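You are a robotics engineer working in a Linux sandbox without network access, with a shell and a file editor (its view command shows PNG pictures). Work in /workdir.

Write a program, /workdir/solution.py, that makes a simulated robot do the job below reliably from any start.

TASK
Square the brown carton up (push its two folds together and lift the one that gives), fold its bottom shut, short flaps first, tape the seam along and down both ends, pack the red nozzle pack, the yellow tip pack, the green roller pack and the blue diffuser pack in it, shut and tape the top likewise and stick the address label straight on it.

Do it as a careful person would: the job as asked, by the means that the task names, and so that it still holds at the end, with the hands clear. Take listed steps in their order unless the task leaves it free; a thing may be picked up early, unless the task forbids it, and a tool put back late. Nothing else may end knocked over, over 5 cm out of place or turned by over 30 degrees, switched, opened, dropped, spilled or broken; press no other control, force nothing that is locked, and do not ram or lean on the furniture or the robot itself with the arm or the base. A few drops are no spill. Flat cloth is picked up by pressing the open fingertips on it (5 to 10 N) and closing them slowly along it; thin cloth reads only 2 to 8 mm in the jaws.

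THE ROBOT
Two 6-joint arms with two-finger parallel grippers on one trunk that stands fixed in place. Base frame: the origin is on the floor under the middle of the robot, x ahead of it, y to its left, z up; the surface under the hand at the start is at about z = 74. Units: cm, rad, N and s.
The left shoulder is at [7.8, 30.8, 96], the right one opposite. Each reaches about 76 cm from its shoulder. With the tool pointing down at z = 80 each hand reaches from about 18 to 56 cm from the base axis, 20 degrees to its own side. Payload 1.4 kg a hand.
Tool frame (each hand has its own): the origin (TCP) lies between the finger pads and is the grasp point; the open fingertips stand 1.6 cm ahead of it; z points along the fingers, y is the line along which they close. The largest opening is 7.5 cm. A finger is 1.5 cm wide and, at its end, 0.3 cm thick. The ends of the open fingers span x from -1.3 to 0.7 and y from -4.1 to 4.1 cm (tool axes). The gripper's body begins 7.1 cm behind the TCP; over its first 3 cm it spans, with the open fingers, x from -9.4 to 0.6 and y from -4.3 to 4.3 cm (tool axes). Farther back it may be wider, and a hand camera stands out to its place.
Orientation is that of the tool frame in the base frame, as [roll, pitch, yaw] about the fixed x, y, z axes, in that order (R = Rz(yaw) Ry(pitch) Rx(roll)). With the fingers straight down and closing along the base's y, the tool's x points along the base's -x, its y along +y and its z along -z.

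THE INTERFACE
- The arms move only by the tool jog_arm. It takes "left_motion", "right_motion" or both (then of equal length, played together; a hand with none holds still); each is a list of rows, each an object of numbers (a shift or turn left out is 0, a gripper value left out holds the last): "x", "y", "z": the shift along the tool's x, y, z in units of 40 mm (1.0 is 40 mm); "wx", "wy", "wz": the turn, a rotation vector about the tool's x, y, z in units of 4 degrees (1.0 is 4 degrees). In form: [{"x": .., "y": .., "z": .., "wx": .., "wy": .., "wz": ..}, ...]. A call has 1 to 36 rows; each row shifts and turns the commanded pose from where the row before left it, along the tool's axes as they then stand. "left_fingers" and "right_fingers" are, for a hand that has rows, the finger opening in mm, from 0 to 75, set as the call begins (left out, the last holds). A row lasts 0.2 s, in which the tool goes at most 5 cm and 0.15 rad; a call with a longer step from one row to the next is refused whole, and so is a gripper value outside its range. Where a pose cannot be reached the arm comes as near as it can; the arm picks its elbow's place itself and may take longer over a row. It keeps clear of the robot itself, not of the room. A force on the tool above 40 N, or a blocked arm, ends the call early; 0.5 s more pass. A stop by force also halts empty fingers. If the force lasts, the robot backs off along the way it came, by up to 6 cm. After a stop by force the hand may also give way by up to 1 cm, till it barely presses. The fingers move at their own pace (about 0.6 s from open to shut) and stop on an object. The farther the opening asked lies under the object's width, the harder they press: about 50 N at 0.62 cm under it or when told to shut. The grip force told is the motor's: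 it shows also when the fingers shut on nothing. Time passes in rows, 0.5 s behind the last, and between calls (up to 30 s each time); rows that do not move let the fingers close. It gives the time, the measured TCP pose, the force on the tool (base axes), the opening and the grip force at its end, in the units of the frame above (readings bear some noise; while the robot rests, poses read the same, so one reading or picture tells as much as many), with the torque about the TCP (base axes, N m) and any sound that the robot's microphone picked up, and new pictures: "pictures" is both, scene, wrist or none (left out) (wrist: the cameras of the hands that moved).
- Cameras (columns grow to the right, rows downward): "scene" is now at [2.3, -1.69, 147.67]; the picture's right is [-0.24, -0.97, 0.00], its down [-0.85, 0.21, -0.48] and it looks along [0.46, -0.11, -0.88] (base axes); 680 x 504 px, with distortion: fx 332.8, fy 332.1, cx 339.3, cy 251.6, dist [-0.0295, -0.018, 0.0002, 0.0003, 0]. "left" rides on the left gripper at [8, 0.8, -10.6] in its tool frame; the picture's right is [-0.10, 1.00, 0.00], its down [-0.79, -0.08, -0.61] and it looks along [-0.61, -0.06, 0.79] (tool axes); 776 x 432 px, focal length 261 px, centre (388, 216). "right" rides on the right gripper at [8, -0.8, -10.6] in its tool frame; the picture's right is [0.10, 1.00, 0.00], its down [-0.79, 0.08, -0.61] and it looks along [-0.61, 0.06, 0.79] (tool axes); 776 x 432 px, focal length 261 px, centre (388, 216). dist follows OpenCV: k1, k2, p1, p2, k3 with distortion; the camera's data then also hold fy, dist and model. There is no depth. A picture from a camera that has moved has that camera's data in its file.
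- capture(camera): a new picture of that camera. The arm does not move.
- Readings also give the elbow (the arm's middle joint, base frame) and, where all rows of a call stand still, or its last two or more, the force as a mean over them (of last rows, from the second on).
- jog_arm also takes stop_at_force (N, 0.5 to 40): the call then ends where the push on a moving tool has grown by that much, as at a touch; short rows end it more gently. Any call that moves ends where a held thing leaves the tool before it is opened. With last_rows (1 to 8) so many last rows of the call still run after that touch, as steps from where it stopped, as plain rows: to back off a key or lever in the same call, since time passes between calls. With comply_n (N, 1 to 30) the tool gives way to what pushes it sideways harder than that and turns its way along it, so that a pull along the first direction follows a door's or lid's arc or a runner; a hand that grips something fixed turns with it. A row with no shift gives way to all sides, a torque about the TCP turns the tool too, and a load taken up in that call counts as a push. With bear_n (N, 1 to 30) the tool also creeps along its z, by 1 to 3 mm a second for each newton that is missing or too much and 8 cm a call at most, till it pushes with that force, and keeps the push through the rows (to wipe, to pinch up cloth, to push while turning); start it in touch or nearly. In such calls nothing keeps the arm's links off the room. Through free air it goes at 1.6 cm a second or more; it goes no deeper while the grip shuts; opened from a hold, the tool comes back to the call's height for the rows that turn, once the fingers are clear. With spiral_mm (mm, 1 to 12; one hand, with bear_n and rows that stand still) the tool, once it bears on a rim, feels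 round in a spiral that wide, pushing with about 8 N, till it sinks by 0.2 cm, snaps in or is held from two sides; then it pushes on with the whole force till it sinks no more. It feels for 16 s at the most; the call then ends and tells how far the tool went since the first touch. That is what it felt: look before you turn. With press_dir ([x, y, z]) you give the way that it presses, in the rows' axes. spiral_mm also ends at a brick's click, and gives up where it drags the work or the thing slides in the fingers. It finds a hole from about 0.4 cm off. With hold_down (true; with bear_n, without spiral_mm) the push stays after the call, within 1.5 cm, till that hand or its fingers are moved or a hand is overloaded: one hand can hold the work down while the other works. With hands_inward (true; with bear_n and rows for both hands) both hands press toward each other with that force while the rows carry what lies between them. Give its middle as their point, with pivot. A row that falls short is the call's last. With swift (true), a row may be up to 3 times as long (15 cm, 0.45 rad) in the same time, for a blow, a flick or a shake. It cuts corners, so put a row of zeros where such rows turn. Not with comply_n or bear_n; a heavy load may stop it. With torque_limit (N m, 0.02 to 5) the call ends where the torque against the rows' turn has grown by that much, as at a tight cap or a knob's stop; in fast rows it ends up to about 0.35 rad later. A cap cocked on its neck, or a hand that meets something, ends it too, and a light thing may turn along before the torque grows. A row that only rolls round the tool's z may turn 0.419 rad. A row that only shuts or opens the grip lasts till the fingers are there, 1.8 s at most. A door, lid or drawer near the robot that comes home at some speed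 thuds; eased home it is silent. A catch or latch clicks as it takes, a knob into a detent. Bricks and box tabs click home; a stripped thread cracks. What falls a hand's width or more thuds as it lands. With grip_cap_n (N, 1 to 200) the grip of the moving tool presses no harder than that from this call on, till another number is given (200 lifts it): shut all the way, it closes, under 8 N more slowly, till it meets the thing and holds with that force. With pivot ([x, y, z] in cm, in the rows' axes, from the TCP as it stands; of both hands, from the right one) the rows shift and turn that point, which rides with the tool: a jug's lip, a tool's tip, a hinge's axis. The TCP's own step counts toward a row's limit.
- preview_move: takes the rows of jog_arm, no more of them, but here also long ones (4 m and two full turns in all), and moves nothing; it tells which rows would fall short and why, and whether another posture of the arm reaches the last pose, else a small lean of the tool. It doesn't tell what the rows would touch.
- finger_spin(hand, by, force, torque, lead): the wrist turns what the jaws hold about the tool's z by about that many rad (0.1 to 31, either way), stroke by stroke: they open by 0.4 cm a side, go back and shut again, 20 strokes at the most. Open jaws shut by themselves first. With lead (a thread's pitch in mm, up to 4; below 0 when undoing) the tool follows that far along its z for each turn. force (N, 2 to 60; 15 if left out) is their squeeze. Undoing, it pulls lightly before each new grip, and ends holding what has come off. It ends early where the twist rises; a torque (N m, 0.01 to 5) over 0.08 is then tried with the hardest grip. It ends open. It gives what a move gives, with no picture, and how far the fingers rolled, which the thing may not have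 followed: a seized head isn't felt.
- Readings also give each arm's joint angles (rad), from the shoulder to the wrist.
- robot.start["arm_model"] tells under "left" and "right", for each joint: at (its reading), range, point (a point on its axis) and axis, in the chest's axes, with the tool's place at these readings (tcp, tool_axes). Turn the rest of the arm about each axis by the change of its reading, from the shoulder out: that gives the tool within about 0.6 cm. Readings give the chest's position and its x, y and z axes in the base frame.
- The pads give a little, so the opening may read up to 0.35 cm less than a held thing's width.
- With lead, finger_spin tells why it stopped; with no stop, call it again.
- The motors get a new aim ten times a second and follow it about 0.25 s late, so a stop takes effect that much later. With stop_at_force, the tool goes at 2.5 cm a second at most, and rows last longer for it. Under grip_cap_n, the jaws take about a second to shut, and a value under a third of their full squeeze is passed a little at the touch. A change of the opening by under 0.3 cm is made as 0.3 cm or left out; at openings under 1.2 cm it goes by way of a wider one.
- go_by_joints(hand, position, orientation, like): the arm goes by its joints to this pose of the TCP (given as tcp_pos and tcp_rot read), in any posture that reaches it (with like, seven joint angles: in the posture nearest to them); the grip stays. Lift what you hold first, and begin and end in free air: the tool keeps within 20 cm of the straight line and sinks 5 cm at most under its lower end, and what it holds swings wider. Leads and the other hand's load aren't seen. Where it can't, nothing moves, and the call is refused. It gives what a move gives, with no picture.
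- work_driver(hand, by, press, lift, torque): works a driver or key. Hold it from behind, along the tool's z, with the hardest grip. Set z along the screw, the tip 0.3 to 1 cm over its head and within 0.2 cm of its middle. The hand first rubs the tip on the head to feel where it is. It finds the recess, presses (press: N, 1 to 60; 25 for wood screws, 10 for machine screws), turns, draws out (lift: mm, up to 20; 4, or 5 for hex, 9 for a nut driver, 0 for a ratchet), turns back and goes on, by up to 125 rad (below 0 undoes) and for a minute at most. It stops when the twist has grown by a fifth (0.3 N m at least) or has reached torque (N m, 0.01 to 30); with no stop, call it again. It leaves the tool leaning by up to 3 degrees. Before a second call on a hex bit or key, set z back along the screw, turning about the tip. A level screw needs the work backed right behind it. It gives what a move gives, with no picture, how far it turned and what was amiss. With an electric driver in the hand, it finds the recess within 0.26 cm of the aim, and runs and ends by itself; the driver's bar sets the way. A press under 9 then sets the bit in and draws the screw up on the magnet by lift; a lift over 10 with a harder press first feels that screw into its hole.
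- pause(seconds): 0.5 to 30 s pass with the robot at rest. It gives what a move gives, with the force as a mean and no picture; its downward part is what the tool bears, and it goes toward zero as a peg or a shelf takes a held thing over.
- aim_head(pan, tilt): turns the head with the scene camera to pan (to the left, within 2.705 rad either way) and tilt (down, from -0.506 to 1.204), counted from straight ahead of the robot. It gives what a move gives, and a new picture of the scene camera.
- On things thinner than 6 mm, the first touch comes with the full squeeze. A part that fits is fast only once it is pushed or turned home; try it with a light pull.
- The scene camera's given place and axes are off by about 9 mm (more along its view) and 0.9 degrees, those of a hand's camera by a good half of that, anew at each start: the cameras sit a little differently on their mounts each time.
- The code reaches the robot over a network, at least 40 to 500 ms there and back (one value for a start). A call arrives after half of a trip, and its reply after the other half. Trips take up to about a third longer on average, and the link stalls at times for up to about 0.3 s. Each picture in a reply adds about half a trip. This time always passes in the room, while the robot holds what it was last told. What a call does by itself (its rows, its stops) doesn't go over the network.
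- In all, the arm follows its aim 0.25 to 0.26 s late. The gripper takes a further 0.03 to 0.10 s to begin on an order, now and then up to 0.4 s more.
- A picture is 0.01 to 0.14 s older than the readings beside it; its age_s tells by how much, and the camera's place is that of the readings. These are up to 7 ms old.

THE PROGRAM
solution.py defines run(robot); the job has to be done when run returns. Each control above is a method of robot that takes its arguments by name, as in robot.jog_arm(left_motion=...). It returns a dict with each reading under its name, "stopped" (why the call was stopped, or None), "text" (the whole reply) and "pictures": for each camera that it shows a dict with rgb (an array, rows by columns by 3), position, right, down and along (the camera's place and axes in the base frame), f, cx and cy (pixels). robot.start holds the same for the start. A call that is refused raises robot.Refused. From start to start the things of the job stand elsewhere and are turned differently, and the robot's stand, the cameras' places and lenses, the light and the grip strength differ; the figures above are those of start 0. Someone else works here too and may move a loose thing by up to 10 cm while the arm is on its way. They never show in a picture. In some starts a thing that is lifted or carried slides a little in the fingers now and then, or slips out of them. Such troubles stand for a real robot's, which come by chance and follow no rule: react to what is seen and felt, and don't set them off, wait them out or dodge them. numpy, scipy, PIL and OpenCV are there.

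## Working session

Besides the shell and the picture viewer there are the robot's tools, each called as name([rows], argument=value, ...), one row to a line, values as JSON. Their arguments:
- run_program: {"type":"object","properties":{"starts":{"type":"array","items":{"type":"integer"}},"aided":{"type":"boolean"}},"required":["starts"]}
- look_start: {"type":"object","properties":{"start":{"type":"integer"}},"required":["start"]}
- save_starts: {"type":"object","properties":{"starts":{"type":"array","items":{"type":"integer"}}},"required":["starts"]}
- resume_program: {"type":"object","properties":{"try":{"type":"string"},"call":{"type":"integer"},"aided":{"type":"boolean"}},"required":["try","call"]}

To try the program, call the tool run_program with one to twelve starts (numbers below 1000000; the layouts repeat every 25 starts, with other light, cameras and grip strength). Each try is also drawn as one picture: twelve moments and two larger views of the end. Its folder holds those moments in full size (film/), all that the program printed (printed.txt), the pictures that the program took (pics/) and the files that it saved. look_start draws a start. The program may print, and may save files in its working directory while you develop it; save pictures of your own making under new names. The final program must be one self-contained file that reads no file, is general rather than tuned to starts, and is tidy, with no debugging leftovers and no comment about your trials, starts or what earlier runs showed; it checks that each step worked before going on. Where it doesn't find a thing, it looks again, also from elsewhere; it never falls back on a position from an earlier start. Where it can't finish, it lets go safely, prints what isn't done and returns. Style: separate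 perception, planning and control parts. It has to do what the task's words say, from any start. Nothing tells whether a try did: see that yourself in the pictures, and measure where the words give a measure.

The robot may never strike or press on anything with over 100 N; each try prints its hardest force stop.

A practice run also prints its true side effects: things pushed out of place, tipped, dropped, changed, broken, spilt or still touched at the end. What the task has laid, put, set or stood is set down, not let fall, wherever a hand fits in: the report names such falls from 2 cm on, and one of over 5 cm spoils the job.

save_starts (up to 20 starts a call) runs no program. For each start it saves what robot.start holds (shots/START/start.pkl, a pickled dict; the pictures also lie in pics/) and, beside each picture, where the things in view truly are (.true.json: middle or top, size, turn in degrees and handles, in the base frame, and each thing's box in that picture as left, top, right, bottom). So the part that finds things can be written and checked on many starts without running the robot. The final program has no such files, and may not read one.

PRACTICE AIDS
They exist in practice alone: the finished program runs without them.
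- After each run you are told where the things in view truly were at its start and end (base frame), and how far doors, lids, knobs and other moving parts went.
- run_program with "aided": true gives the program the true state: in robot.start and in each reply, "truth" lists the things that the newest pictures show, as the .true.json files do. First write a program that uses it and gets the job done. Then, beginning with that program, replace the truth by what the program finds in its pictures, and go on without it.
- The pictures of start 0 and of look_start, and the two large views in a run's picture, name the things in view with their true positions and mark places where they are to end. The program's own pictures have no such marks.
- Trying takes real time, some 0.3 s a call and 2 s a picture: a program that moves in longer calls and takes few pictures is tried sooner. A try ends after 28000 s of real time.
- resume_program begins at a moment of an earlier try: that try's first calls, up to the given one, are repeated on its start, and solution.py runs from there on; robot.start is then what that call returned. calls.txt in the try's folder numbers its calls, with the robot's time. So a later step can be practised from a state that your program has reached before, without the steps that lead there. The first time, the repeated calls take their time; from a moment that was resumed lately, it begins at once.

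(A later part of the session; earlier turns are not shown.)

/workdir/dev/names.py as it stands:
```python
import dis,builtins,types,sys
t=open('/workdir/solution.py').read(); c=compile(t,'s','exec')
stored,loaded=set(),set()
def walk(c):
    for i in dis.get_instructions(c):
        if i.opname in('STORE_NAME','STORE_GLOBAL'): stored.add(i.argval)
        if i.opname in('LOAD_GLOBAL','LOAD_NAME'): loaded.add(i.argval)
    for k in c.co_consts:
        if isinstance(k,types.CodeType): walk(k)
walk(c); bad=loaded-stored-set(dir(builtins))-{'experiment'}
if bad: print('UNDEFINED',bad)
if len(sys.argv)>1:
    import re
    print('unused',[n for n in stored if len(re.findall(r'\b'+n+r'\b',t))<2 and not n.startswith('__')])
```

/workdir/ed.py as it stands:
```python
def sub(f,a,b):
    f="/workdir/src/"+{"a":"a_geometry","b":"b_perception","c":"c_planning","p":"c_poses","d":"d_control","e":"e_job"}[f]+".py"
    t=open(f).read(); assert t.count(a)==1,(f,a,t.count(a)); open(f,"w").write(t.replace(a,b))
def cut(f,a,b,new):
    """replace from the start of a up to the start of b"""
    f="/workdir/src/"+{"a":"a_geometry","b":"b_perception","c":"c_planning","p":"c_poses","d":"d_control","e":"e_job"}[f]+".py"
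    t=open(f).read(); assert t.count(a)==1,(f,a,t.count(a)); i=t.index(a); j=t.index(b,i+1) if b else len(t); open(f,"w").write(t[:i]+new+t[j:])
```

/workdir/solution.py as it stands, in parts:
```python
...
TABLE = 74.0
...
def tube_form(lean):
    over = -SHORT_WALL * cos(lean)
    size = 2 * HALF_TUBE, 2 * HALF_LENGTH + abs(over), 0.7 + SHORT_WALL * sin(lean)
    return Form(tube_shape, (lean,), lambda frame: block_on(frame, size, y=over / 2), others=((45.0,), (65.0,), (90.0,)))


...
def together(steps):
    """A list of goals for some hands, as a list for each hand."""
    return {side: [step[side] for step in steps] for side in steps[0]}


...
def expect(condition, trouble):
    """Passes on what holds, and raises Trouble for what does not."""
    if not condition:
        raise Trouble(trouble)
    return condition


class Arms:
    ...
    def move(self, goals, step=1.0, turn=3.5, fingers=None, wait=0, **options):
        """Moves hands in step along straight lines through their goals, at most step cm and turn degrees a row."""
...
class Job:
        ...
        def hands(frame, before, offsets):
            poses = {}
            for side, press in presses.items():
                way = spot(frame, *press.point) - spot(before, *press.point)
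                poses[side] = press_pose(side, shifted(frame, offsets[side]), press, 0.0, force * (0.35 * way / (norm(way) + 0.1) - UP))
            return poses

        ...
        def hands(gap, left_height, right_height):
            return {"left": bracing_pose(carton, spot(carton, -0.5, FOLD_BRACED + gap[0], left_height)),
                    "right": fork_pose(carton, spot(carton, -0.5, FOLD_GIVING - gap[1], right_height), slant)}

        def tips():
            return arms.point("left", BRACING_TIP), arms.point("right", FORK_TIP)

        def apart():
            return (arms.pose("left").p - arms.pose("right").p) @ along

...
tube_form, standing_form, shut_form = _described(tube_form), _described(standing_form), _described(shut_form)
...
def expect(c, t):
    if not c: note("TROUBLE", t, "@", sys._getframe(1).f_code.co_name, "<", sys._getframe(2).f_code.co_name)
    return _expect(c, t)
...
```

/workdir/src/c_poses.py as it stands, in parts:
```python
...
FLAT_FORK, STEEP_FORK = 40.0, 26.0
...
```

View /workdir/v/m.png

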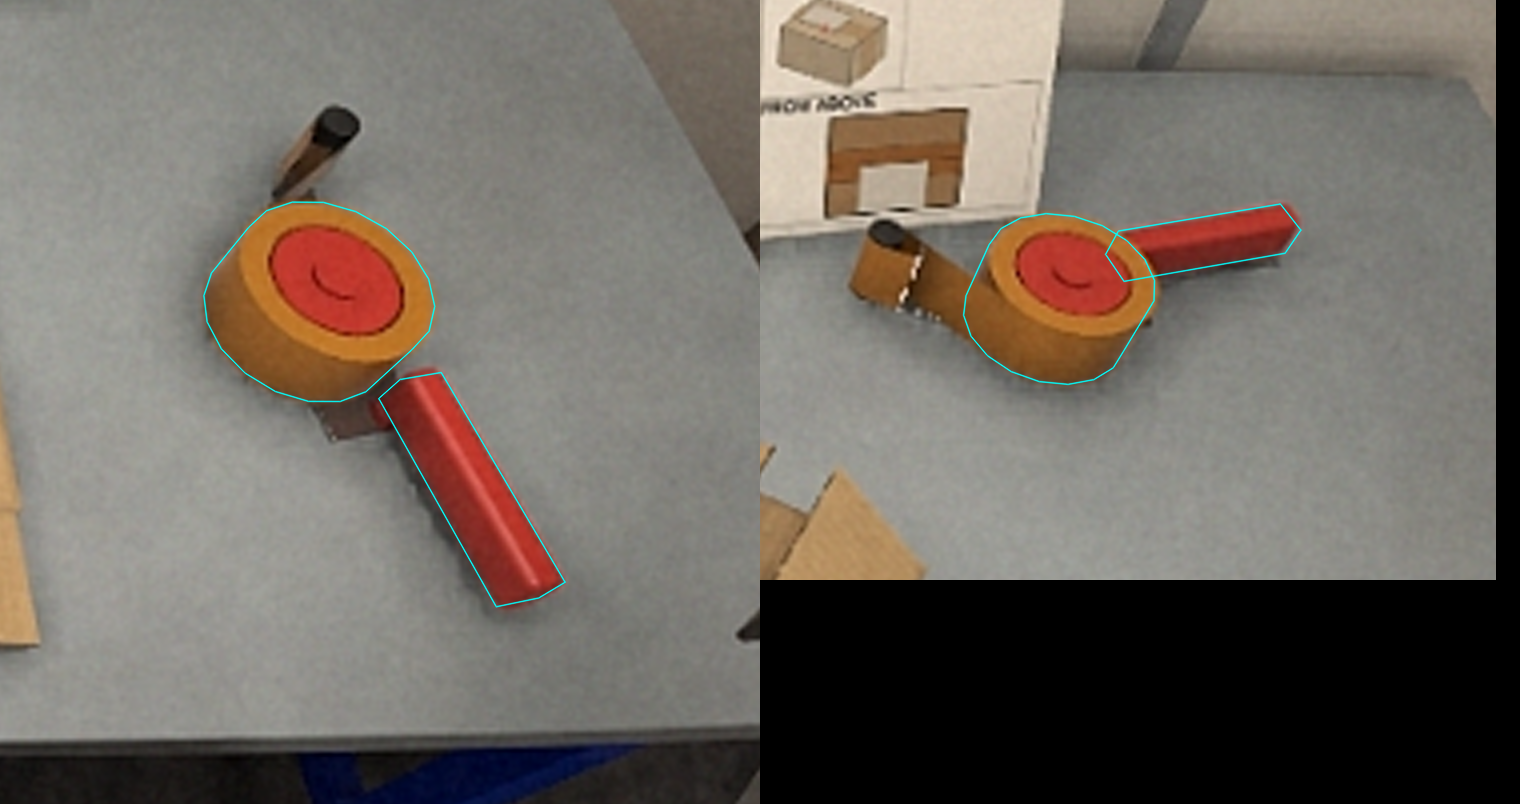

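```bash
cd /workdir && wc -l src/*.py && cat mk.sh && grep -n "def open_out" -A75 src/e_job.py
```

```text
   352 src/a_geometry.py
   560 src/b_perception.py
   133 src/c_planning.py
   661 src/c_poses.py
   189 src/d_control.py
   868 src/e_job.py
  2763 total
cd /workdir; cat src/a_geometry.py src/b_perception.py src/c_planning.py src/c_poses.py src/d_control.py src/e_job.py "$@" > solution.py
301:    def open_out(self):
302-        """Pushes the two folds of the flat carton together and lifts the one that gives."""
303-        arms, carton, slant = self.arms, self.bench.carton, self.slant
304-        along = carton.R @ LEFT
305-
306-        def hands(gap, left_height, right_height):
307-            return {"left": bracing_pose(carton, spot(carton, -0.5, FOLD_BRACED + gap[0], left_height)),
308-                    "right": fork_pose(carton, spot(carton, -0.5, FOLD_GIVING - gap[1], right_height), slant)}
309-
310-        def tips():
311-            return arms.point("left", BRACING_TIP), arms.point("right", FORK_TIP)
312-
313-        def apart():
314-            return (arms.pose("left").p - arms.pose("right").p) @ along
315-
316-        self.approach(hands((2.3, 3.0), 2.5, 2.5), {"right": FORK_OPENING})
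317-        arms.move(hands((2.3, 3.0), -1.3, -1.3), step=0.5)
318-        left_floor, right_floor = (tip[2] - TABLE for tip in tips())
319-        expect(max(left_floor, right_floor) < 1.6, "a fingertip does not get down to the table")
320-        arms.move(together([hands((2.3, 3.0), left_floor + 0.4, right_floor + 0.3), hands((-0.2, -0.7), left_floor + 0.2, right_floor + 0.1)]), step=0.7)
321-        braced, giving = (vec(*tip[:2], TABLE + floor) for tip, floor in zip(tips(), (left_floor, right_floor)))
322-        flat, self.slant = apart(), STEEP_FORK
323-        for steps in (((4, 0.0), (7, 1.5), (10, 3.0)), ((13, 4.0), (15, 5.5), (15, 7.0)), ((19, 7.0),), ((22, 6.0),)):
324-            arms.move(together([{"left": bracing_pose(carton, braced, 0, -along * 0.7 * force - UP * 7.0),
325-                                 "right": fork_pose(carton, giving + UP * lift, slant, along * force - UP * (force * lift / 37 if lift else 2.0))}
326-                                for force, lift in steps]), step=0.6, turn=2.0)
327-            if apart() < flat - 2.1:
328-                break
329-        self.bench.form = tube_form(40.0)
330-        expect(apart() < flat - 2.1 and tips()[1][2] > giving[2] + 2.5, "the fold does not give")
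331-        self.bend_over(carton, braced, giving, slant, 40)
332-
333-    def bend_again(self):
334-        arms, carton, (lean,) = self.arms, self.bench.carton, self.bench.form.more
335-        braced, giving = spot(carton, -0.5, FOLD_BRACED + 0.3, 0.3), spot(carton, -0.5, FOLD_GIVING - 0.3, 0.0)
336-        slant = FLAT_FORK if lean > 45.0 else STEEP_FORK
337-        self.approach({"left": bracing_pose(carton, braced + carton.R @ vec(0, 2.5, 1.5), lean),
338-                       "right": fork_pose(carton, giving + carton.R @ (fold_arc(lean) - LEFT * 3.5), slant)}, {"right": FORK_OPENING})
339-        arms.move({"left": bracing_pose(carton, braced, lean), "right": fork_pose(carton, giving + carton.R @ fold_arc(lean), slant)})
340-        self.bend_over(carton, braced, giving, slant, int(lean))
341-
342-    def bend_over(self, carton, braced, giving, slant, start):
343-        """Leads the fold that gives well past square and holds it there, so that the card springs back to square."""
344-        def hands(angle, radius=SHORT_WALL, effort=1.0):
345-            point = giving + carton.R @ fold_arc(angle, radius)
346-            push = unit(braced - point) * np.interp(angle, (40, 60, 100, 120), (7, 3.5, 2, 0.5)) - UP * np.interp(angle, (100, 120), (0, 2))
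347-            brace = (carton.R @ -LEFT * np.interp(angle, (40, 60), (5, 2)) - UP * 6.0) * (angle < 118)
348-            return {"left": bracing_pose(carton, braced + UP * 0.4 * (angle >= 118), angle, brace), "right": fork_pose(carton, point, slant, push * effort)}
349-
350-        self.arms.move(together([hands(angle) for angle in [*range(start, 114, 10), 117, 122, 128, OVERBEND]]), step=1.2, turn=3.0)
351-        self.bench.form = tube_form(88.0)
352-        self.arms.pause(20.0)
353-        back = [hands(angle, radius, 0.0)["right"] for angle, radius in ((120, 15), (105, 15), (95, 15.3), (85, 15.5), (75, 16), (65, 18.5))]
354-        self.arms.move({"right": back}, step=1.4)
355-
356-    # --- Moving the box ---
357-
358-    def carry_tube(self, way):
359-        arms = self.arms
360-        self.approach({"right": PARKED["right"], "left": way[0]}, {"left": FULL_OPENING})
361-        level, entered, lifted, nipped = (arms.lagging("left", pose) for pose in way[1:5])
362-        arms.move({"left": [level, entered]}, step=1.2)
363-        arms.move({"left": lifted}, fingers={"left": 2.5})
364-        try:
365-            arms.move({"left": nipped}, fingers={"left": 0.0}, wait=3, grip_cap_n=200.0)
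366-            held = arms.opening("left") > 0.12
367-            arms.move({"left": way[5:-1] if held else entered}, step=1.2)
368-        finally:
369-            arms.grip("left", FULL_OPENING)
370-        arms.move({"left": way[-1] if held else way[1::-1]}, step=1.6)
371-        expect(held, "the flap is not in the jaws")
372-
373-    def true_up(self):
374-        """Pushes the standing tube's sharp corners together, past square, so that it springs back to square at the station."""
375-        bench = self.bench
376-        frames = sweep(bench.carton, self.station)
```

```bash
cd /workdir && grep -n "def fold_flap" -A85 src/e_job.py; grep -n "FORK" src/*.py
```

```text
539:    def fold_flap(self, top, flap, opposite):
540-        """Folds one flap flat, pushing the harder the more the fingertip lags, while the other hand braces the box.
541-        Returns whether the fingertip was felt to end on the flat flap."""
542-        arms, push, slid = self.arms, 0.0, 0.0
543-        hands = functools.partial(single_fold, self.bench.carton, top, flap, opposite)
544-        self.approach(hands(SINGLE_FOLD[0]), {each.side: each.opening for each in (flap, opposite)})
545-        arms.move(together([hands(step) for step in SINGLE_FOLD[1:3]]), step=0.9)
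546-        for step in SINGLE_FOLD[3:]:
547-            for _ in range(4):
548-                arms.move(hands(step, push, slid), step=0.9)
549-                (inside, above), (braced, _) = (from_hinge(self.bench.carton, top, each, arms.point(each.side)) for each in (flap, opposite))
550-                slid = float(np.clip(-0.5 - braced, -2.5, 2.5))
551-                lag = step[0] + slid - inside
552-                push = float(np.clip(push + 1.3 * lag / flap.force, -0.7, 1.0))
553-                if lag < 1.1:
554-                    break
555-            push *= 0.7
556-        folded = 3.0 < inside - slid < 6.7 and -1.5 < above < 3.0
557-        if folded:
558-            arms.pause(6.0)
559-        arms.move(together([hands((*step[:3], 0.0, 0.0), 0.0, slid) for step in SINGLE_FOLD[-2::-1]]), step=1.6, turn=5.0, fingers=dict.fromkeys(SIDES, 0.0))
560-        return folded
561-
562-    # --- The tape ---
563-
564-    def see_gun(self):
565-        found = self.eyes.find({"gun": lambda view: find_gun(view, self.bench.table)})
566-        self.bench.gun = on_table(*expect(found, "the tape gun is not found")["gun"])
567-
568-    def reach_for_gun(self, over, opening):
569-        """Brings the open right hand over the gun, and makes sure that the gun has stayed where it was."""
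570-        bench = self.bench
571-        self.arms.travel({"left": PARKED["left"], "right": over}, bench.blocks())
572-        self.arms.settle({"right": over}, {"right": opening})
573-        view = self.eyes.scene()
574-        fit = fit_outline(view, view.evidence("gun"), gun_shape, [(*bench.gun.p[:2], yaw_of(bench.gun.R))], (0.5, 0.5, 3.0))
575-        expect(fit.misfit < 0.25 and alike(on_table(*fit.values), bench.gun, 2.0, 15.0), "the tape gun has moved")
576-
577-    def tow_gun(self, frames, tow):
578-        arms = self.arms
579-        self.reach_for_gun(towing_pose(frames[0], tow, HOVER), 6.0)
580-        arms.move({"right": arms.lagging("right", towing_pose(frames[0], tow))}, step=1.2)
581-        arms.grip("right", 0.0)
582-        held = abs(arms.opening("right") - 2.6) < 0.8
583-        if held:
584-            arms.move({"right": [towing_pose(frame, tow) for frame in frames]}, step=1.0)
585-            arms.settle({"right": towing_pose(frames[-1], tow)}, tolerance=0.5)
586-            self.bench.gun = frames[-1]
587-        arms.move({"right": arms.pose("right")})
588-        arms.grip("right", 5.0)
589-        arms.move({"right": shifted(arms.aim["right"], UP * HOVER)}, step=1.6)
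590-        expect(held, "the gun's handle is not in the jaws")
591-        self.park()
592-        self.see_gun()
593-
594-    def take_gun(self):
595-        arms, bench = self.arms, self.bench
596-        for _ in range(3):
597-            if gun_fitness(bench.gun, bench.blocks("gun")) < 0.02:
598-                self.tow_gun(*expect(plan_tow_ready(bench.gun, bench.blocks("gun"), bench.table), "the tape gun is out of reach"))
599-        self.reach_for_gun(gun_grasp_pose(bench.gun, 7.0), 6.0)
600-        arms.move({"right": arms.lagging("right", gun_grasp_pose(bench.gun))}, step=1.4)
601-        arms.grip("right", 0.0)
602-        if abs(arms.opening("right") - 2.6) > 0.6:
603-            arms.grip("right", 6.0)
604-            arms.move({"right": gun_grasp_pose(bench.gun, 7.0)}, step=1.5)
605-            raise Trouble("the gun's handle is not in the jaws")
606-        self.gun_rest, bench.gun, arms.load["right"] = bench.gun, None, GUN_IN_HAND
607-        arms.move({"right": carrying(gun_grasp_pose(self.gun_rest, 8.0))}, step=1.3)
608-
609-    def put_gun(self):
610-        arms = self.arms
611-        high, low, down = (carrying(gun_grasp_pose(self.gun_rest, height)) for height in (8.0, 2.5, 0.0))
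612-        arms.travel({"right": high}, self.bench.blocks())
613-        arms.move({"right": low}, step=1.5)
614-        arms.move({"right": [down, gun_grasp_pose(self.gun_rest, -0.3)]}, step=0.5)
615-        self.bench.gun, self.gun_rest = self.gun_rest, None
616-        arms.let_go("right", 6.0)
617-        arms.move({"right": shifted(arms.aim["right"], UP * 7.0)}, step=2.0)
618-
619-    def lift_left_hand(self):
620-        self.arms.move({"left": [self.arms.pose("left"), shifted(self.arms.pose("left"), vec(0, 2.0, 4.5))]}, step=1.3)
621-
622-    def see_shut_box(self, top):
623-        """The box with its flaps down, as a view and a frame; the frame stays as it was if the box is not clearly seen."""
624-        view, bench = self.eyes.scene(), self.bench
src/c_poses.py:78:FORK_OPENING, OVERBEND, NEAREST_TUBE = 0.5, 135.0, 40.5
src/c_poses.py:79:BRACING_TIP, FORK_TIP = finger_edge(1), finger_edge(-1, FORK_OPENING)
src/c_poses.py:81:FLAT_FORK, STEEP_FORK = 40.0, 26.0
src/c_poses.py:93:    return bearing("right", placing(point, leaning(yaw_of(carton.R) + 65, slant, 1), FORK_TIP), (point, force))
src/c_poses.py:111:        return min(0.05 + swept / 10, (frame.p[0] - NEAREST_TUBE) / 20, fitness("left", left, hand_balls("left", 0.0), blocks), fitness("right", right, hand_balls("right", FORK_OPENING), blocks))
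src/e_job.py:36:        self.squeeze, self.slant, self.unfolded, self.fallen, self.taping_places = LIGHT_SQUEEZE, FLAT_FORK, [], [], {}
src/e_job.py:311:            return arms.point("left", BRACING_TIP), arms.point("right", FORK_TIP)
src/e_job.py:316:        self.approach(hands((2.3, 3.0), 2.5, 2.5), {"right": FORK_OPENING})
src/e_job.py:322:        flat, self.slant = apart(), STEEP_FORK
src/e_job.py:336:        slant = FLAT_FORK if lean > 45.0 else STEEP_FORK
src/e_job.py:338:                       "right": fork_pose(carton, giving + carton.R @ (fold_arc(lean) - LEFT * 3.5), slant)}, {"right": FORK_OPENING})
```

```bash
cd /workdir && sed -n 1,300p src/e_job.py
```

```text
class Roller:
    """Leads the roller of the gun in the right hand round the box; places are in the box's frame."""

    def __init__(self, arms, box):
        self.arms, self.box = arms, box
        self.roller, self.drift = GUN_ROLLER.copy(), np.zeros(3)

    def gun(self):
        p, R = self.arms.pose("right")
        R = R @ GUN_GRASP.R.T
        return Pose(p + R @ (self.roller - GUN_ROLLER - GUN_GRASP.p), R)

    def place(self):
        return self.box.R.T @ (spot(self.gun(), *GUN_ROLLER) - self.box.p)

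    def correct(self, offset):
        """Takes note that the roller truly lies that far from where it was thought to be."""
        self.roller = self.roller + self.gun().R.T @ self.box.R @ offset

    def go(self, along, height, lean, force=(0.0, 0.0), learn=(0.6, 0.0, 0.0)):
        goal = vec(0.0, along, height)
        self.arms.move({"right": taping_pose(self.box, goal + self.drift, lean, self.roller, force)}, step=0.7, turn=4.0)
        self.drift = np.clip(self.drift + vec(*learn) * (goal - self.place()), -3.0, 3.0)


class Job:
    """The steps of the job. Each starts from what is seen, checks its outcome and may be tried again."""

    def __init__(self, robot):
        self.arms = Arms(robot)
        self.eyes = Eyes(robot, self.arms)
        self.bench = Bench()
        self.station = self.gun_home = self.gun_rest = self.held = None
        self.squeeze, self.slant, self.unfolded, self.fallen, self.taping_places = LIGHT_SQUEEZE, FLAT_FORK, [], [], {}

    # --- Looking, and getting over trouble ---

    def park(self, *sides):
        self.arms.travel({side: PARKED[side] for side in sides or SIDES}, self.bench.blocks())

    def look_round(self):
        self.park()
        self.eyes.calibrate()
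        bench, view = self.bench, self.eyes.scene()
        bench.table = find_table(view)
        bench.leaflet = [solid for solid in [find_leaflet(view, bench.table)] if solid]
        self.see_things()
        expect(len(bench.packs) == len(PACKS), "not all packs are found")
        found = self.eyes.find({"carton": lambda view: find_flat_carton(view, bench.table)})
        bench.carton = on_table(*expect(found, "the flat carton is not found")["carton"])
        self.gun_home = bench.gun
        for side in SIDES:
            self.attempt(self.measure_arm, side)

    def measure_arm(self, side):
        """Finds how far an arm truly stands from its readings, by looking at the flat carton from several postures."""
        carton, shots = self.bench.carton, []
        for pose in expect(plan_views(side, carton, self.bench.blocks()), "a hand cannot look at the carton"):
            self.arms.travel({side: pose}, self.bench.blocks(), keep=4.5)
            shots.append(self.eyes.shot(side))
        self.park()
        self.see_carton()
        expect(alike(carton, self.bench.carton, 0.7, 2.0), "the carton has moved")
        fit = calibrate_arm(side, shots, between(carton, self.bench.carton, 0.5))
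        expect(fit.misfit < 0.3 and fit.seen > 0.25, "a hand's camera does not show the carton as it should")
        self.arms.allow_for(side, fit.values[:9])
        self.eyes.mounts[side] = fit.values[9:]

    def see_things(self):
        """Finds the gun, the label and the loose packs; what the carton hides keeps its place. The hands are parked."""
        bench = self.bench
        found = self.eyes.find({"gun": lambda view: find_gun(view, bench.table), "label": lambda view: find_label(view, bench.table)})
        bench.gun = on_table(*found["gun"]) if "gun" in found else expect(bench.gun, "the tape gun is not found")
        bench.label = on_table(*found["label"]) if "label" in found else expect(bench.label, "the label is not found")
        taken = gun_blocks(bench.gun) + ([bench.solid()] if bench.form is not FLAT else [])
        bench.packs.update(self.eyes.find({name: functools.partial(find_pack, name=name, table=bench.table, taken=taken, fallen=name in self.fallen)
                                           for name in bench.loose}))

    def see_carton(self, form=None, near=None):
        """Finds the carton in a form. Returns the further values of that form."""
        bench = self.bench
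        bench.form, bench.carton = form or bench.form, near or bench.carton
        found = self.eyes.find({"carton": lambda view: find_carton(view, bench.table, bench.form, bench.carton)})
        values = expect(found, "the carton is not seen as it should be")["carton"]
        bench.carton = on_table(*values[:3])
        return values[3:]

    def confirm_carton(self, distance=1.5):
        """Makes sure that the carton has stayed where it was."""
        before = self.bench.carton
        self.see_carton()
        expect(alike(before, self.bench.carton, distance, 10.0), "the carton has moved")
        self.bench.carton = before

    def approach(self, goals, fingers=None):
        expect(min(reach_margin(side, goal) for side, goal in goals.items()) > -0.05, "the carton is out of reach")
        self.arms.travel(goals, self.bench.blocks(), keep=2.0)
        self.arms.settle(goals, fingers)
        self.confirm_carton()

    def free_hands(self, tries=3):
        """Takes the pressure off, backs out of the carton, sets down what is held and parks the hands."""
        arms = self.arms
        try:
            if self.gun_rest and arms.opening("right") < 1.5 or self.held and arms.opening(self.held[0]) < 2.0:
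                self.fallen += [self.held[1]] if self.held else []
                self.gun_rest = self.held = None
                arms.load = {side: np.zeros((0, 4)) for side in SIDES}
            arms.move({"left": arms.pose("left"), "right": carrying(arms.pose("right")) if self.gun_rest else arms.pose("right")})
            for side in [side for side in SIDES if not len(arms.load[side])]:
                if 0.6 < arms.opening(side) < 6.5:
                    arms.grip(side, arms.opening(side) + 1.0)
                if clearance(np.r_[arms.point(side), 0.0][None], [self.bench.solid()]) < 0:
                    arms.move({side: shifted(arms.aim[side], 1.5 * UP - 7.0 * arms.aim[side].R[:, 2])}, step=1.5)
                elif arms.opening(side) > 6.5 and arms.point(side)[2] < TABLE + 5.0:
                    arms.move({side: shifted(arms.aim[side], UP * HOVER)}, step=1.5)
            if self.gun_rest:
                self.park("left")
                self.put_gun()
            if self.held:
                self.put_pack(self.held[-1])
            self.park()
        except Trouble:
            if tries == 1:
                raise
            self.free_hands(tries - 1)

    def attempt(self, step, *arguments, tries=4):
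        """Runs a step; after trouble the hands come away and everything is looked at afresh for another try."""
        for left in range(tries, 0, -1):
            try:
                return step(*arguments)
            except Trouble:
                if left == 1:
                    raise
            self.free_hands()
            self.see_things()
            self.see_carton()

    # --- Loose things on the table ---

    def drag(self, frames, presses, force):
        """Drags a flat thing along its frames and a little beyond, for what the fingertips lag; they are over it."""
        arms = self.arms
        frames = frames + [between(frames[0], frames[-1], 1 + 1.0 / max(norm(frames[-1].p - frames[0].p), 4.0))]

        def hands(frame, before, offsets):
            poses = {}
            for side, press in presses.items():
                way = spot(frame, *press.point) - spot(before, *press.point)
                poses[side] = press_pose(side, shifted(frame, offsets[side]), press, 0.0, force * (0.35 * way / (norm(way) + 0.1) - UP))
            return poses

        arms.move(hands(frames[0], frames[0], dict.fromkeys(presses, np.zeros(3))))
        felt = {side: arms.point(side, finger_edge(-press.camera)) - spot(frames[0], *press.point) for side, press in presses.items()}
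        arms.move(together([hands(frame, before, felt) for before, frame in zip(frames, frames[1:])]), step=1.3)
        arms.move({side: [arms.pose(side), shifted(arms.pose(side), UP * 4.0)] for side in presses}, step=1.5)

    def see_pack_below(self, side, name):
        pack = self.bench.packs[name]
        fit = find_pack_below(self.eyes.hand(side), name, pack)
        seen = on_table(*fit.values)
        if trusted(fit) and not alike(seen, pack, 2.5, 20.0):
            self.bench.packs[name] = Pack(*seen, pack.size)
        expect(fit.misfit < 0.3 and alike(seen, pack, 2.5, 20.0), f"the {name} pack has moved")
        return seen

    def lay_packs_flat(self):
        """Tips over the packs that have landed on end."""
        bench = self.bench
        for name in [name for name, pack in bench.packs.items() if pack.size[2] > 5.0]:
            plan = plan_tipping(bench.packs[name], bench.blocks(name), bench.table)
            if plan:
                side, (start, end) = plan
                self.arms.travel({other(side): PARKED[other(side)], side: start}, bench.blocks(), keep=1.5)
                self.arms.settle({side: start})
                self.arms.move({side: [self.arms.lagging(side, pose) for pose in (end, shifted(end, UP * 4.0))]}, step=0.6)
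                self.park()
                self.see_things()

    def take_pack(self, side, name, pick):
        arms, bench = self.arms, self.bench
        pack = bench.packs[name]
        hover = HOVER + pack.size[2] - PACKS[name][2]
        over = pick_pose(pack, pick, hover)
        arms.travel({other(side): PARKED[other(side)], side: over}, bench.blocks())
        arms.settle({side: over}, {side: FULL_OPENING})
        seen = self.see_pack_below(side, name)
        arms.move({side: [arms.lagging(side, pick_pose(seen, pick, height)) for height in (hover - 0.5, 0.0)]}, step=1.2)
        if arms.pose(side).p[2] > TABLE + GRIP_HEIGHT + 0.5:
            arms.move({side: shifted(arms.aim[side], UP * (TABLE + GRIP_HEIGHT - arms.pose(side).p[2]))})
        if arms.pose(side).p[2] < TABLE + GRIP_HEIGHT + 1.0:
            arms.grip(side, 0.0, 20.0)
        if not 2.2 < arms.opening(side) < 6.6:
            arms.let_go(side, FULL_OPENING)
            arms.move({side: shifted(arms.aim[side], UP * (HOVER + 1.0))}, step=1.5)
            raise Trouble(f"the {name} pack is not in the jaws")
        pick, (length, width, _) = pick._replace(skew=0), pack.size
        hand, body = pick_pose(pack, pick), [spot(pack, end * (length - width) / 2, 0, width / 2) for end in (-1, 1)]
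        arms.load[side] = np.array([np.r_[hand.R.T @ (point - hand.p), width / 2] for point in body])
        self.held = side, name, pick, bench.packs.pop(name)
        arms.move({side: shifted(arms.aim[side], UP * HOVER)}, step=1.5)

    def put_pack(self, place):
        arms, bench = self.arms, self.bench
        side, name, pick, _ = self.held
        arms.travel({side: pick_pose(place, pick, HOVER)}, bench.blocks(), keep=1.5)
        arms.move({side: [arms.lagging(side, pick_pose(place, pick, height)) for height in (1.0, -0.5)]})
        bench.packs[name], self.held = place, None
        arms.let_go(side, min(arms.opening(side) + 2.2, FULL_OPENING))
        arms.move({side: shifted(arms.aim[side], UP * (HOVER + 0.5))}, step=1.8)

    def clear_away(self, needed):
        """Moves the packs out of the room that is needed, to where the left hand can take them later."""
        bench = self.bench
        standing, low = [box_block(self.station, BOTTOM_UP)], () if bench.form.standing else ("carton",)
        self.lay_packs_flat()

        def in_the_way(name):
            pack, earlier = bench.packs[name], list(PACKS)[:list(PACKS).index(name)]
            return (gap_between(pack_block(pack), needed) < -2.0
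                    or not plan_pick(name, pack, bench.blocks(name, "carton", *earlier) + standing))

        def moves(names):
            """Ways to set one of them or a neighbour aside, the roomiest first; last, the right hand brings one nearer to the left."""
            beside = [near for near in bench.packs for name in names if 0.0 < norm(bench.packs[near].p - bench.packs[name].p) < 9.5]
            for (side, margin), name in [*itertools.product((("left", 2.8), ("right", 2.8), ("left", 1.3)), names), *itertools.product([("left", 2.8)], beside)]:
                yield side, name, plan_set_aside(side, name, bench.packs[name], bench.blocks(name, *low), needed, bench.table, standing, margin)
            for name in names:
                if not plan_pick(name, bench.packs[name], bench.blocks(name, *low)):
                    yield "right", name, plan_set_aside("right", name, bench.packs[name], bench.blocks(name, *low), [bench.solid()], bench.table, [], 2.8)

        for _ in range(14):
            names = sorted(filter(in_the_way, bench.packs), key=lambda name: norm(bench.packs[name].p - SHOULDER["left"]))
            if not names:
                return
            move = next((move for move in moves(names) if move[2]), None)
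            if move:
                side, name, (pick, place) = move
                self.take_pack(side, name, pick)
                self.put_pack(place)
                continue
            pulls = ((name, plan_pull(bench.packs[name], bench.blocks(name, *nudged), bench.table))
                     for nudged in ((), low) for name in names[::-1])
            name, (frames, presses) = expect(next((pull for pull in pulls if pull[1]), None), "a pack can be neither taken nor pulled")
            self.pull_pack(name, frames, presses)
        raise Trouble("the packs do not get out of the way")

    def pull_pack(self, name, frames, presses):
        (side, press), = presses.items()
        over = press_pose(side, frames[0], press, 3.0)
        self.arms.travel({other(side): PARKED[other(side)], side: over}, self.bench.blocks(), keep=2.0)
        self.arms.settle({side: over})
        with contextlib.suppress(Trouble):
            offset = self.see_pack_below(side, name).p - frames[0].p
            frames = [shifted(frame, offset) for frame in frames]
        self.drag(frames, presses, 4.0)
        self.bench.packs[name] = Pack(*frames[-1], self.bench.packs[name].size)
        self.park()
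        self.see_things()
        self.see_carton()

    # --- Squaring the carton up ---

    def square_up(self):
        bench = self.bench
        self.station = self.station or expect(plan_station(bench.fixtures(), bench.table), "there is no room to work in")
        for turn in range(8):
            lean = 0.0 if bench.form is FLAT else self.see_tube()
            if lean > 81.0 - turn:
                return
            if lean > 45.0 or self.make_room(0.06 * 1.45 ** turn):
                self.open_out() if bench.form is FLAT else self.bend_again()
        raise Trouble("the carton does not become square")

    def make_room(self, bother):
        """Clears the packs away; then drags the flat carton towards a better place, or tells that it lies well enough."""
        bench = self.bench
        place = plan_squaring_place(bench.carton, self.station, self.slant, bench.blocks("carton", *PACKS), bench.table, bother)
        stays = expect(place, "there is no room to square the carton") is bench.carton
        self.clear_away(room_needed(self.station) + [flat_block(frame) for frame in sweep(bench.carton, place)]
                        + [block_on(place, (14.0, 21.0, 10.0), x=-2.0, y=FOLD_BRACED + 9.5)])
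        if not stays:
            frames, presses = expect(plan_drag(bench.carton, place, bench.blocks("carton"), bench.table), "the carton cannot be dragged")
            self.approach({side: press_pose(side, frames[0], press, 2.8 + 2 * bench.solid().half[2]) for side, press in presses.items()})
            self.drag(frames, presses, 7.0)
            self.see_carton(near=frames[-1])
        return stays

    def see_tube(self):
        """Finds the carton anywhere between flat and square. Returns the angle of its short walls."""
        lean, = self.see_carton()
        if 15.0 < lean < 150.0:
            self.bench.form = tube_form(lean)
            return lean
        self.see_carton(FLAT)
        return 0.0
```

```bash
cd /workdir && sed -n 373,540p src/e_job.py; grep -n "SINGLE_FOLD" -B1 -A3 src/c_poses.py
```

```text
    def true_up(self):
        """Pushes the standing tube's sharp corners together, past square, so that it springs back to square at the station."""
        bench = self.bench
        frames = sweep(bench.carton, self.station)

        def hands(frame, *state):
            return {side: cup_pose(side, frame, *state) for side in SIDES}

        self.approach(hands(frames[0], CUP_STAND_OFF), dict.fromkeys(SIDES, FULL_OPENING))
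        self.arms.move(together([hands(frames[0], 1.0)] + [hands(frame, 0.0, CUP_FORCE) for frame in frames]), step=1.0, wait=3)
        self.arms.move(together([hands(frames[-1], 1.0), hands(frames[-1], CUP_STAND_OFF)]), step=1.2)
        self.see_carton(near=frames[-1])

    def squeeze_along(self, frames, holds, easing=()):
        """Leads the box through frames between two fingertips; through the last frames the squeeze eases by factors."""
        arms = self.arms

        def hands(frame, gap, effort=0.0):
            return {side: squeeze_pose(side, frame, holds[side], gap, self.squeeze * effort) for side in SIDES}

        self.approach(hands(frames[0], STAND_OFF))
        arms.move(together([hands(frames[0], 0.0), hands(frames[0], 0.0, 1.0)]), step=1.1)
        left, right = (arms.point(side, finger_edge(INWARD[side])) for side in SIDES)
        gap = float(np.clip((left - right) @ frames[0].R @ LEFT / 2 - holds["left"].half, -1.0, 1.0))
        efforts = [1.0] * (len(frames) - len(easing)) + list(easing)
        arms.move(together([hands(frame, gap, effort) for frame, effort in zip(frames, efforts)]), step=1.1, turn=3.3)
        arms.move(together([hands(frames[-1], gap), hands(frames[-1], STAND_OFF)]), step=1.2)

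    def shift_box(self, goal, distance=2.0, angle=6.0, suits=lambda box: True):
        bench = self.bench
        for _ in range(4):
            if alike(bench.carton, goal, distance, angle) and suits(bench.carton):
                return
            beyond = Pose(goal.p, between(bench.carton, goal, 1.06).R)
            place, *way = expect(plan_shift(bench.carton, beyond, bench.form, bench.blocks("carton")), "the box cannot be shifted")
            self.squeeze_along(*way)
            self.see_carton(near=place)
        expect(alike(bench.carton, goal, 2 * distance, 2 * angle), "the box does not come to its place")

    def roll_box(self, plan, roll, form, face, behind=0.0):
        """Rolls the box forward by a plan into a form that shows a face on top; its middle ends that far behind the station."""
        bench = self.bench
        way = plan() if alike(bench.carton, self.station, 16.0, 25.0) else None
        if not way:
            self.shift_box(self.station)
            way = expect(plan(), "the box cannot be rolled")
        before = bench.form, bench.carton
        try:
            roll(way)
        except Trouble:
            self.free_hands()
        try:
            angles = self.see_carton(form, shifted(self.station, -AHEAD * behind))
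            expect(top_face(self.eyes.scene(), bench.solid()) == face and min(angles, default=0) > -22.0, "the box has not rolled")
        except Trouble:
            bench.form, bench.carton = before
            raise

    def roll_squeezed(self, grip, ahead, *outcome):
        """Rolls the box between two fingertips that hold it at grip (x, z), onto the face that lies that far ahead of them."""
        bench = self.bench

        def plan():
            start = Pose(spot(bench.carton, grip[0], 0, grip[1]), bench.carton.R)
            return plan_roll(start, self.station, ahead, bench.solid(), bench.blocks("carton"))

        self.squeeze = FIRM_SQUEEZE
        self.roll_box(plan, lambda way: self.squeeze_along(*way, easing=(0.7, 0.45, 0.2)), *outcome)

    def stand_bottom_up(self):
        bench = self.bench
        self.square_up()
        self.roll_box(lambda: plan_standing_up(bench.carton, self.station, bench.blocks("carton")), self.carry_tube, standing_form(BOTTOM_UP), "open")

    def lay_over(self):
        self.roll_squeezed((0.0, ROLLING_GRIP), HALF_WIDTH, LYING, "plain", ROLLING_GRIP - BOTTOM_UP / 2)

    def stand_upright(self):
        self.roll_squeezed((ROLLING_GRIP - BOTTOM_UP / 2, HALF_WIDTH), BOTTOM_UP - ROLLING_GRIP, standing_form(UPRIGHT), "open")

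    # --- The flaps ---

    def shift_for_taping(self, top, distance, angle, least):
        """Brings the box near to its taping place, till it is at least so fit to be taped."""
        def rating(box):
            return taping_fitness(box, top, self.bench.fixtures(), self.bench.table)

        if top not in self.taping_places or rating(self.taping_places[top]) <= 0:
            place = plan_taping_place(self.station, top, self.bench.fixtures(), self.bench.table)
            self.taping_places[top] = expect(place, "there is no room to tape in")
        self.shift_box(self.taping_places[top], distance, angle, lambda box: rating(box) > least)

    def fold(self, top):
        self.attempt(self.fold_short_flaps, top)
        self.unfolded = list(LONG_FLAPS)
        self.attempt(self.fold_long_flaps, top)

    def fold_short_flaps(self, top):
        """Tucks both short flaps in at once; one that stays behind is folded on its own."""
        folded = [False, False]
        for turn in range(4):
            self.true_up() if top == BOTTOM_UP and not any(folded) else self.shift_box(self.station, 4.0, 12.0)
            if turn or top == UPRIGHT:
                self.spread_long_flaps(top)
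            if any(folded):
                self.fold_flap(top, *SHORT_FLAPS[::-1 if folded[0] else 1])
            felt = self.tuck_short_flaps(top)
            self.park()
            self.see_carton(standing_form(top, len(SHORT_FLAPS)))
            view = self.eyes.scene()
            folded = [angle > TUCKED_ENOUGH and flap_lightness(view, self.bench.carton, top, flap) > -0.5 - 0.15 * turn
                      for angle, flap in zip(felt, SHORT_FLAPS)]
            if all(folded):
                return
        raise Trouble("the short flaps do not stay down")

    def spread_long_flaps(self, top):
        """Bends the long flaps a little outward, since one that leans inward catches the short flaps."""
        ways = expect(plan_spreading(self.bench.carton, top, self.bench.blocks("carton")), "the long flaps cannot be spread")
        self.approach({side: way[0] for side, way in ways.items()})
        self.arms.move({side: way[1:] for side, way in ways.items()})
        self.arms.pause(3.0)
        self.arms.move({side: way[-3::-1] for side, way in ways.items()}, step=1.6)

    def tuck_short_flaps(self, top):
        """Leads a fingertip along the arc of each short flap, a little ahead of the angle that is felt and the harder the more
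        the flap lags, and holds it there till the crease has set. Returns the angles that were reached."""
        arms, box = self.arms, self.bench.carton

        def hands(angles, efforts=0.0, back=0.0):
            return {flap.side: tucking_pose(box, top, flap, angle, effort, back) for flap, angle, effort in zip(SHORT_FLAPS, np.broadcast_to(angles, 2), np.broadcast_to(efforts, 2))}

        def felt():
            return np.array([flap_angle(box, top, flap, arms.point(flap.side)) for flap in SHORT_FLAPS])

        self.approach(hands(0, back=FLAP_STAND_OFF))
        angles, efforts, along = np.full(2, 15.0), np.ones(2), box.R @ LEFT
        arms.move(together([hands(0, back=3.0), hands(0, 0.6), hands(angles, efforts)]), step=0.9)
        box = shifted(box, along * np.mean([(arms.point(side) - spot(pose, *TIP)) @ along for side, pose in hands(angles).items()]))
        deep_moves = 0
        for _ in range(16):
            efforts = np.clip(efforts * np.where(felt() < angles - 11.0, 1.25, 0.8), 1.0, np.where(felt() > TUCKED_ENOUGH, 1.3, 3.1))
            angles = np.minimum(np.clip(felt(), 8.0, felt().min() + 20.0) + 21.0, TUCKED)
            arms.move(hands(angles, efforts), step=0.8)
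            deep_moves += felt().min() > TUCKED_ENOUGH
            if deep_moves == 3:
                arms.pause(15.0)
                break
        reached = felt()
        away = [hands(np.minimum(reached, angle)) for angle in np.arange(TUCKED - 18.0, 25.0, -20.0)]
        arms.move(together(away + [hands(np.minimum(reached, 15.0), back=FLAP_STAND_OFF)]), step=1.6, turn=5.0)
        return reached

    def fold_long_flaps(self, top):
        """Folds the long flaps in turn. The far one can be seen well, and is folded again if it springs back far."""
        for least in (48.0, 45.0, 40.0, 30.0, 30.0, 30.0):
            if self.unfolded:
                far = len(self.unfolded) == len(LONG_FLAPS)
                self.shift_for_taping(top, 3.5, 11.0, -np.inf)
                felt = self.fold_flap(top, *LONG_FLAPS[::1 if far else -1])
                seen = self.see_carton(standing_form(top, len(FLAPS) - 1))[len(SHORT_FLAPS)]
                if (seen > least if far else felt):
                    self.unfolded.pop(0)
        expect(not self.unfolded, "a long flap does not stay down")
        self.bench.form = standing_form(top, len(FLAPS))

    def fold_flap(self, top, flap, opposite):
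        """Folds one flap flat, pushing the harder the more the fingertip lags, while the other hand braces the box.
250-# The way of a hand that folds one flap: how far inside and above the hinge its tip is, its pitch and its efforts inward and down.
251:SINGLE_FOLD = ((-5.7, 6.3, 4, 0.0, 0.0), (-3.2, 4.8, 4, 0.15, 0.0), (0.0, 4.5, 4, 0.7, 0.3), (1.7, 4.1, 5, 0.7, 0.45), (3.3, 3.7, 8, 0.7, 0.6),
252-               (4.3, 2.9, 14, 0.55, 0.8), (5.0, 1.6, 22, 0.35, 0.95), (5.3, 0.0, 32, 0.1, 1.3))
253-BRACING_PITCH = {"left": 45, "right": 58}
254-
--
296-def folding_fitness(box, top, blocks):
297:    steps = [single_fold(box, top, *pair, step) for pair in (LONG_FLAPS, LONG_FLAPS[::-1]) for step in SINGLE_FOLD[:1] + SINGLE_FOLD[1::3]]
298-    return min(fitness(flap.side, [step[flap.side] for step in steps], hand_balls(flap.side, flap.opening), blocks) for flap in LONG_FLAPS)
299-
300-
```

```bash
cd /workdir && cp -r src src_bak15 && PYTHONPATH=/workdir python3 - <<'E'
from ed import sub
sub('e','''        arms.move(together([hands((2.3, 3.0), left_floor + 0.4, right_floor + 0.3), hands((-0.2, -0.7), left_floor + 0.2, right_floor + 0.1)]), step=0.7)
''','''        raised = 0.2
        for _ in range(3):
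            arms.move(together([hands((2.3, 3.0), left_floor + raised + 0.2, right_floor + 0.3), hands((-0.2, -0.7), left_floor + raised, right_floor + 0.1)]), step=0.7)
            too_high = tips()[0][2] - TABLE - left_floor - 0.25
            if too_high < 0.2:
                break
            raised -= too_high
''')
sub('e','''        flat, self.slant = apart(), STEEP_FORK
''','''        flat = apart()
''')
sub('e','''        self.bench.form = tube_form(40.0)
        expect(apart() < flat - 2.1 and tips()[1][2] > giving[2] + 2.5, "the fold does not give")
''','''        gave = apart() < flat - 2.1
        self.bench.form, self.slant = tube_form(40.0), STEEP_FORK if gave else FLAT_FORK
        expect(gave and tips()[1][2] > giving[2] + 2.5, "the fold does not give")
''')
sub('e','''        arms, push, slid = self.arms, 0.0, 0.0
''','''        arms, push, slid, deepest = self.arms, 0.0, 0.0, 0.0
''')
sub('e','''                lag = step[0] + slid - inside
''','''                lag, deepest = step[0] + slid - inside, max(deepest, inside - slid)
''')
sub('e','''                if lag < 1.1:
''','''                if lag < (0.75 if step[1] > 3.0 else 1.1):
''')
sub('e','''        folded = 3.0 < inside - slid < 6.7 and -1.5 < above < 3.0
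''','''        folded = 3.0 < inside - slid < 6.7 and deepest < 7.2 and -1.5 < above < 3.0
''')
E
./mk.sh && python3 dev/names.py u; python3 -c "import ast;ast.parse(open('solution.py').read())"; grep -n "STOP_AFTER" solution.py; grep -n "def plan_tow_ready" -B30 -A40 src/c_poses.py
```

```text
unused ['run']
494-    return [Pose(spot(frame, *-GUN_ROLL), frame.R) for frame in sweep(*ends)]
495-
496-
497-def plan_tow(gun, places, suits, cost, blocks, table):
498-    """The frames and the hold by which the gun is towed to the cheapest of the places that suits; None if none does."""
499-    def reached(frame, tow):
500-        return fitness("right", [towing_pose(frame, tow, height) for height in (0.0, HOVER)], hand_balls("right", 5.5), blocks)
501-
502-    tows = [Tow(*values) for values in itertools.product((10, 20, 30, 40, 48), (0, -6, -12), (0, -10, -20, -28))]
503-    starts = {tow: turned_about(gun, TOW_POINT, tow.skew) for tow in tows}
504-    margins = {tow: reached(starts[tow], tow) for tow in tows}
505-    room = min(2.0, *(gap_between(part, blocks) for part in gun_blocks(gun)))
506-
507-    def tow_to(place):
508-        return best_of([tow for tow in tows if margins[tow] > 0], lambda tow: min(margins[tow], reached(place, tow)),
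509-                       lambda tow: 0.004 * abs(tow.lean) + 0.003 * abs(tow.skew) + 0.0005 * abs(tow.pitch - 25))
510-
511-    def rate(place):
512-        margin = suits(place)
513-        tow = tow_to(place) if margin > 0 else None
514-        if tow is None:
515-            return -1.0
516-        parts = [part for frame in gun_sweep(starts[tow], place)[1:] for part in gun_blocks(frame)]
517-        return min(margin, margins[tow] + 0.05, reached(place, tow) + 0.05, edge_distance(table, corners(parts[-2])) / 20,
518-                   0.1 + (min(gap_between(part, blocks) for part in parts) - room) / 10)
519-
520-    place = best_of(places, rate, cost)
521-    return place and (gun_sweep(starts[tow_to(place)], place), tow_to(place))
522-
523-
524:def plan_tow_ready(gun, blocks, table):
525-    """A short tow to where the gun can be taken up."""
526-    places = [shifted(turned_about(gun, GUN_ROLL, turn), vec(x, y, 0)) for x in range(-24, 13, 3) for y in range(-18, 19, 3)
527-              for turn in range(-21, 90, 7)]
528-    return plan_tow(gun, places, lambda place: gun_fitness(place, blocks) - 0.07,
529-                    lambda place: 0.004 * norm(spot(place, *GUN_ROLL) - spot(gun, *GUN_ROLL)) + 0.0012 * angle_between(place.R, gun.R), blocks, table)
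530-
531-
532-def plan_tow_home(gun, home, blocks, table):
533-    """A tow back to where the gun was found, as closely as the arm can."""
534-    places = [shifted(turned_about(home, vec(0, 0, 0), turn), vec(x, y, 0)) for x in (0, -1, -2) for y in (0, 1, 2) for turn in range(0, -21, -4)]
535-    return plan_tow(gun, places, lambda place: 0.1, lambda place: 0.02 * norm(place.p - home.p) + 0.003 * angle_between(place.R, home.R), blocks, table)
536-
537-
538-def taping_pose(box, at, lean, roller=GUN_ROLLER, force=None):
539-    """The right hand when the roller is at a point of the box's frame and the gun's handle leans ahead of it by an angle."""
540-    way = box.R @ LEFT
541-    down = -UP * cos(lean) - way * sin(lean)
542-    R = np.column_stack([down, np.cross(np.cross(UP, way), down), np.cross(UP, way)])
543-    point = spot(box, *at)
544-    pose = Pose(point + R @ (GUN_GRASP.p - roller), R @ GUN_GRASP.R)
545-    if force is None:
546-        return pose
547-    return bearing("right", pose, (point + R @ (GUN_MIDDLE - roller), UP * GUN_WEIGHT), (point, box.R @ vec(0, *force)))
548-
549-
550-def taping_course(box, top, roller=GUN_ROLLER):
551-    """Some poses of the right hand along the tape's course: before the left hand lets go of the flaps, and at the second end."""
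552-    first = (LINING_UP, (-WALL - 3.5, -5.5, -10), (-WALL - 1.5, 1.2, -10), (-4.0, 1.2, 0))
553-    second = ((8.0, 1.2, 52), (WALL + 1.5, 2.0, 52), (WALL, -5.5, 52), (WALL, -5.5, 20), (WALL + 4.0, -5.0, 20))
554-    return [[taping_pose(box, (0, along, top + height), lean, roller, (0, 0)) for along, height, lean in part] for part in (first, second)]
555-
556-
557-def hold_down_pose(box, top, along, pitch, azimuth, force=0.0):
558-    """The shut left hand on the seam; off the seam or far from the roller, it would let the box spin or tip."""
559-    point = spot(box, 0.0, along, top)
560-    return bearing("left", placing(point, pointing(pitch, azimuth)), (point, -UP * force))
561-
562-
563-def hold_down_fitness(box, top, hold, course, blocks):
564-    """Above zero where the left hand reaches a hold and keeps well clear of the right arm and the gun on their course."""
```

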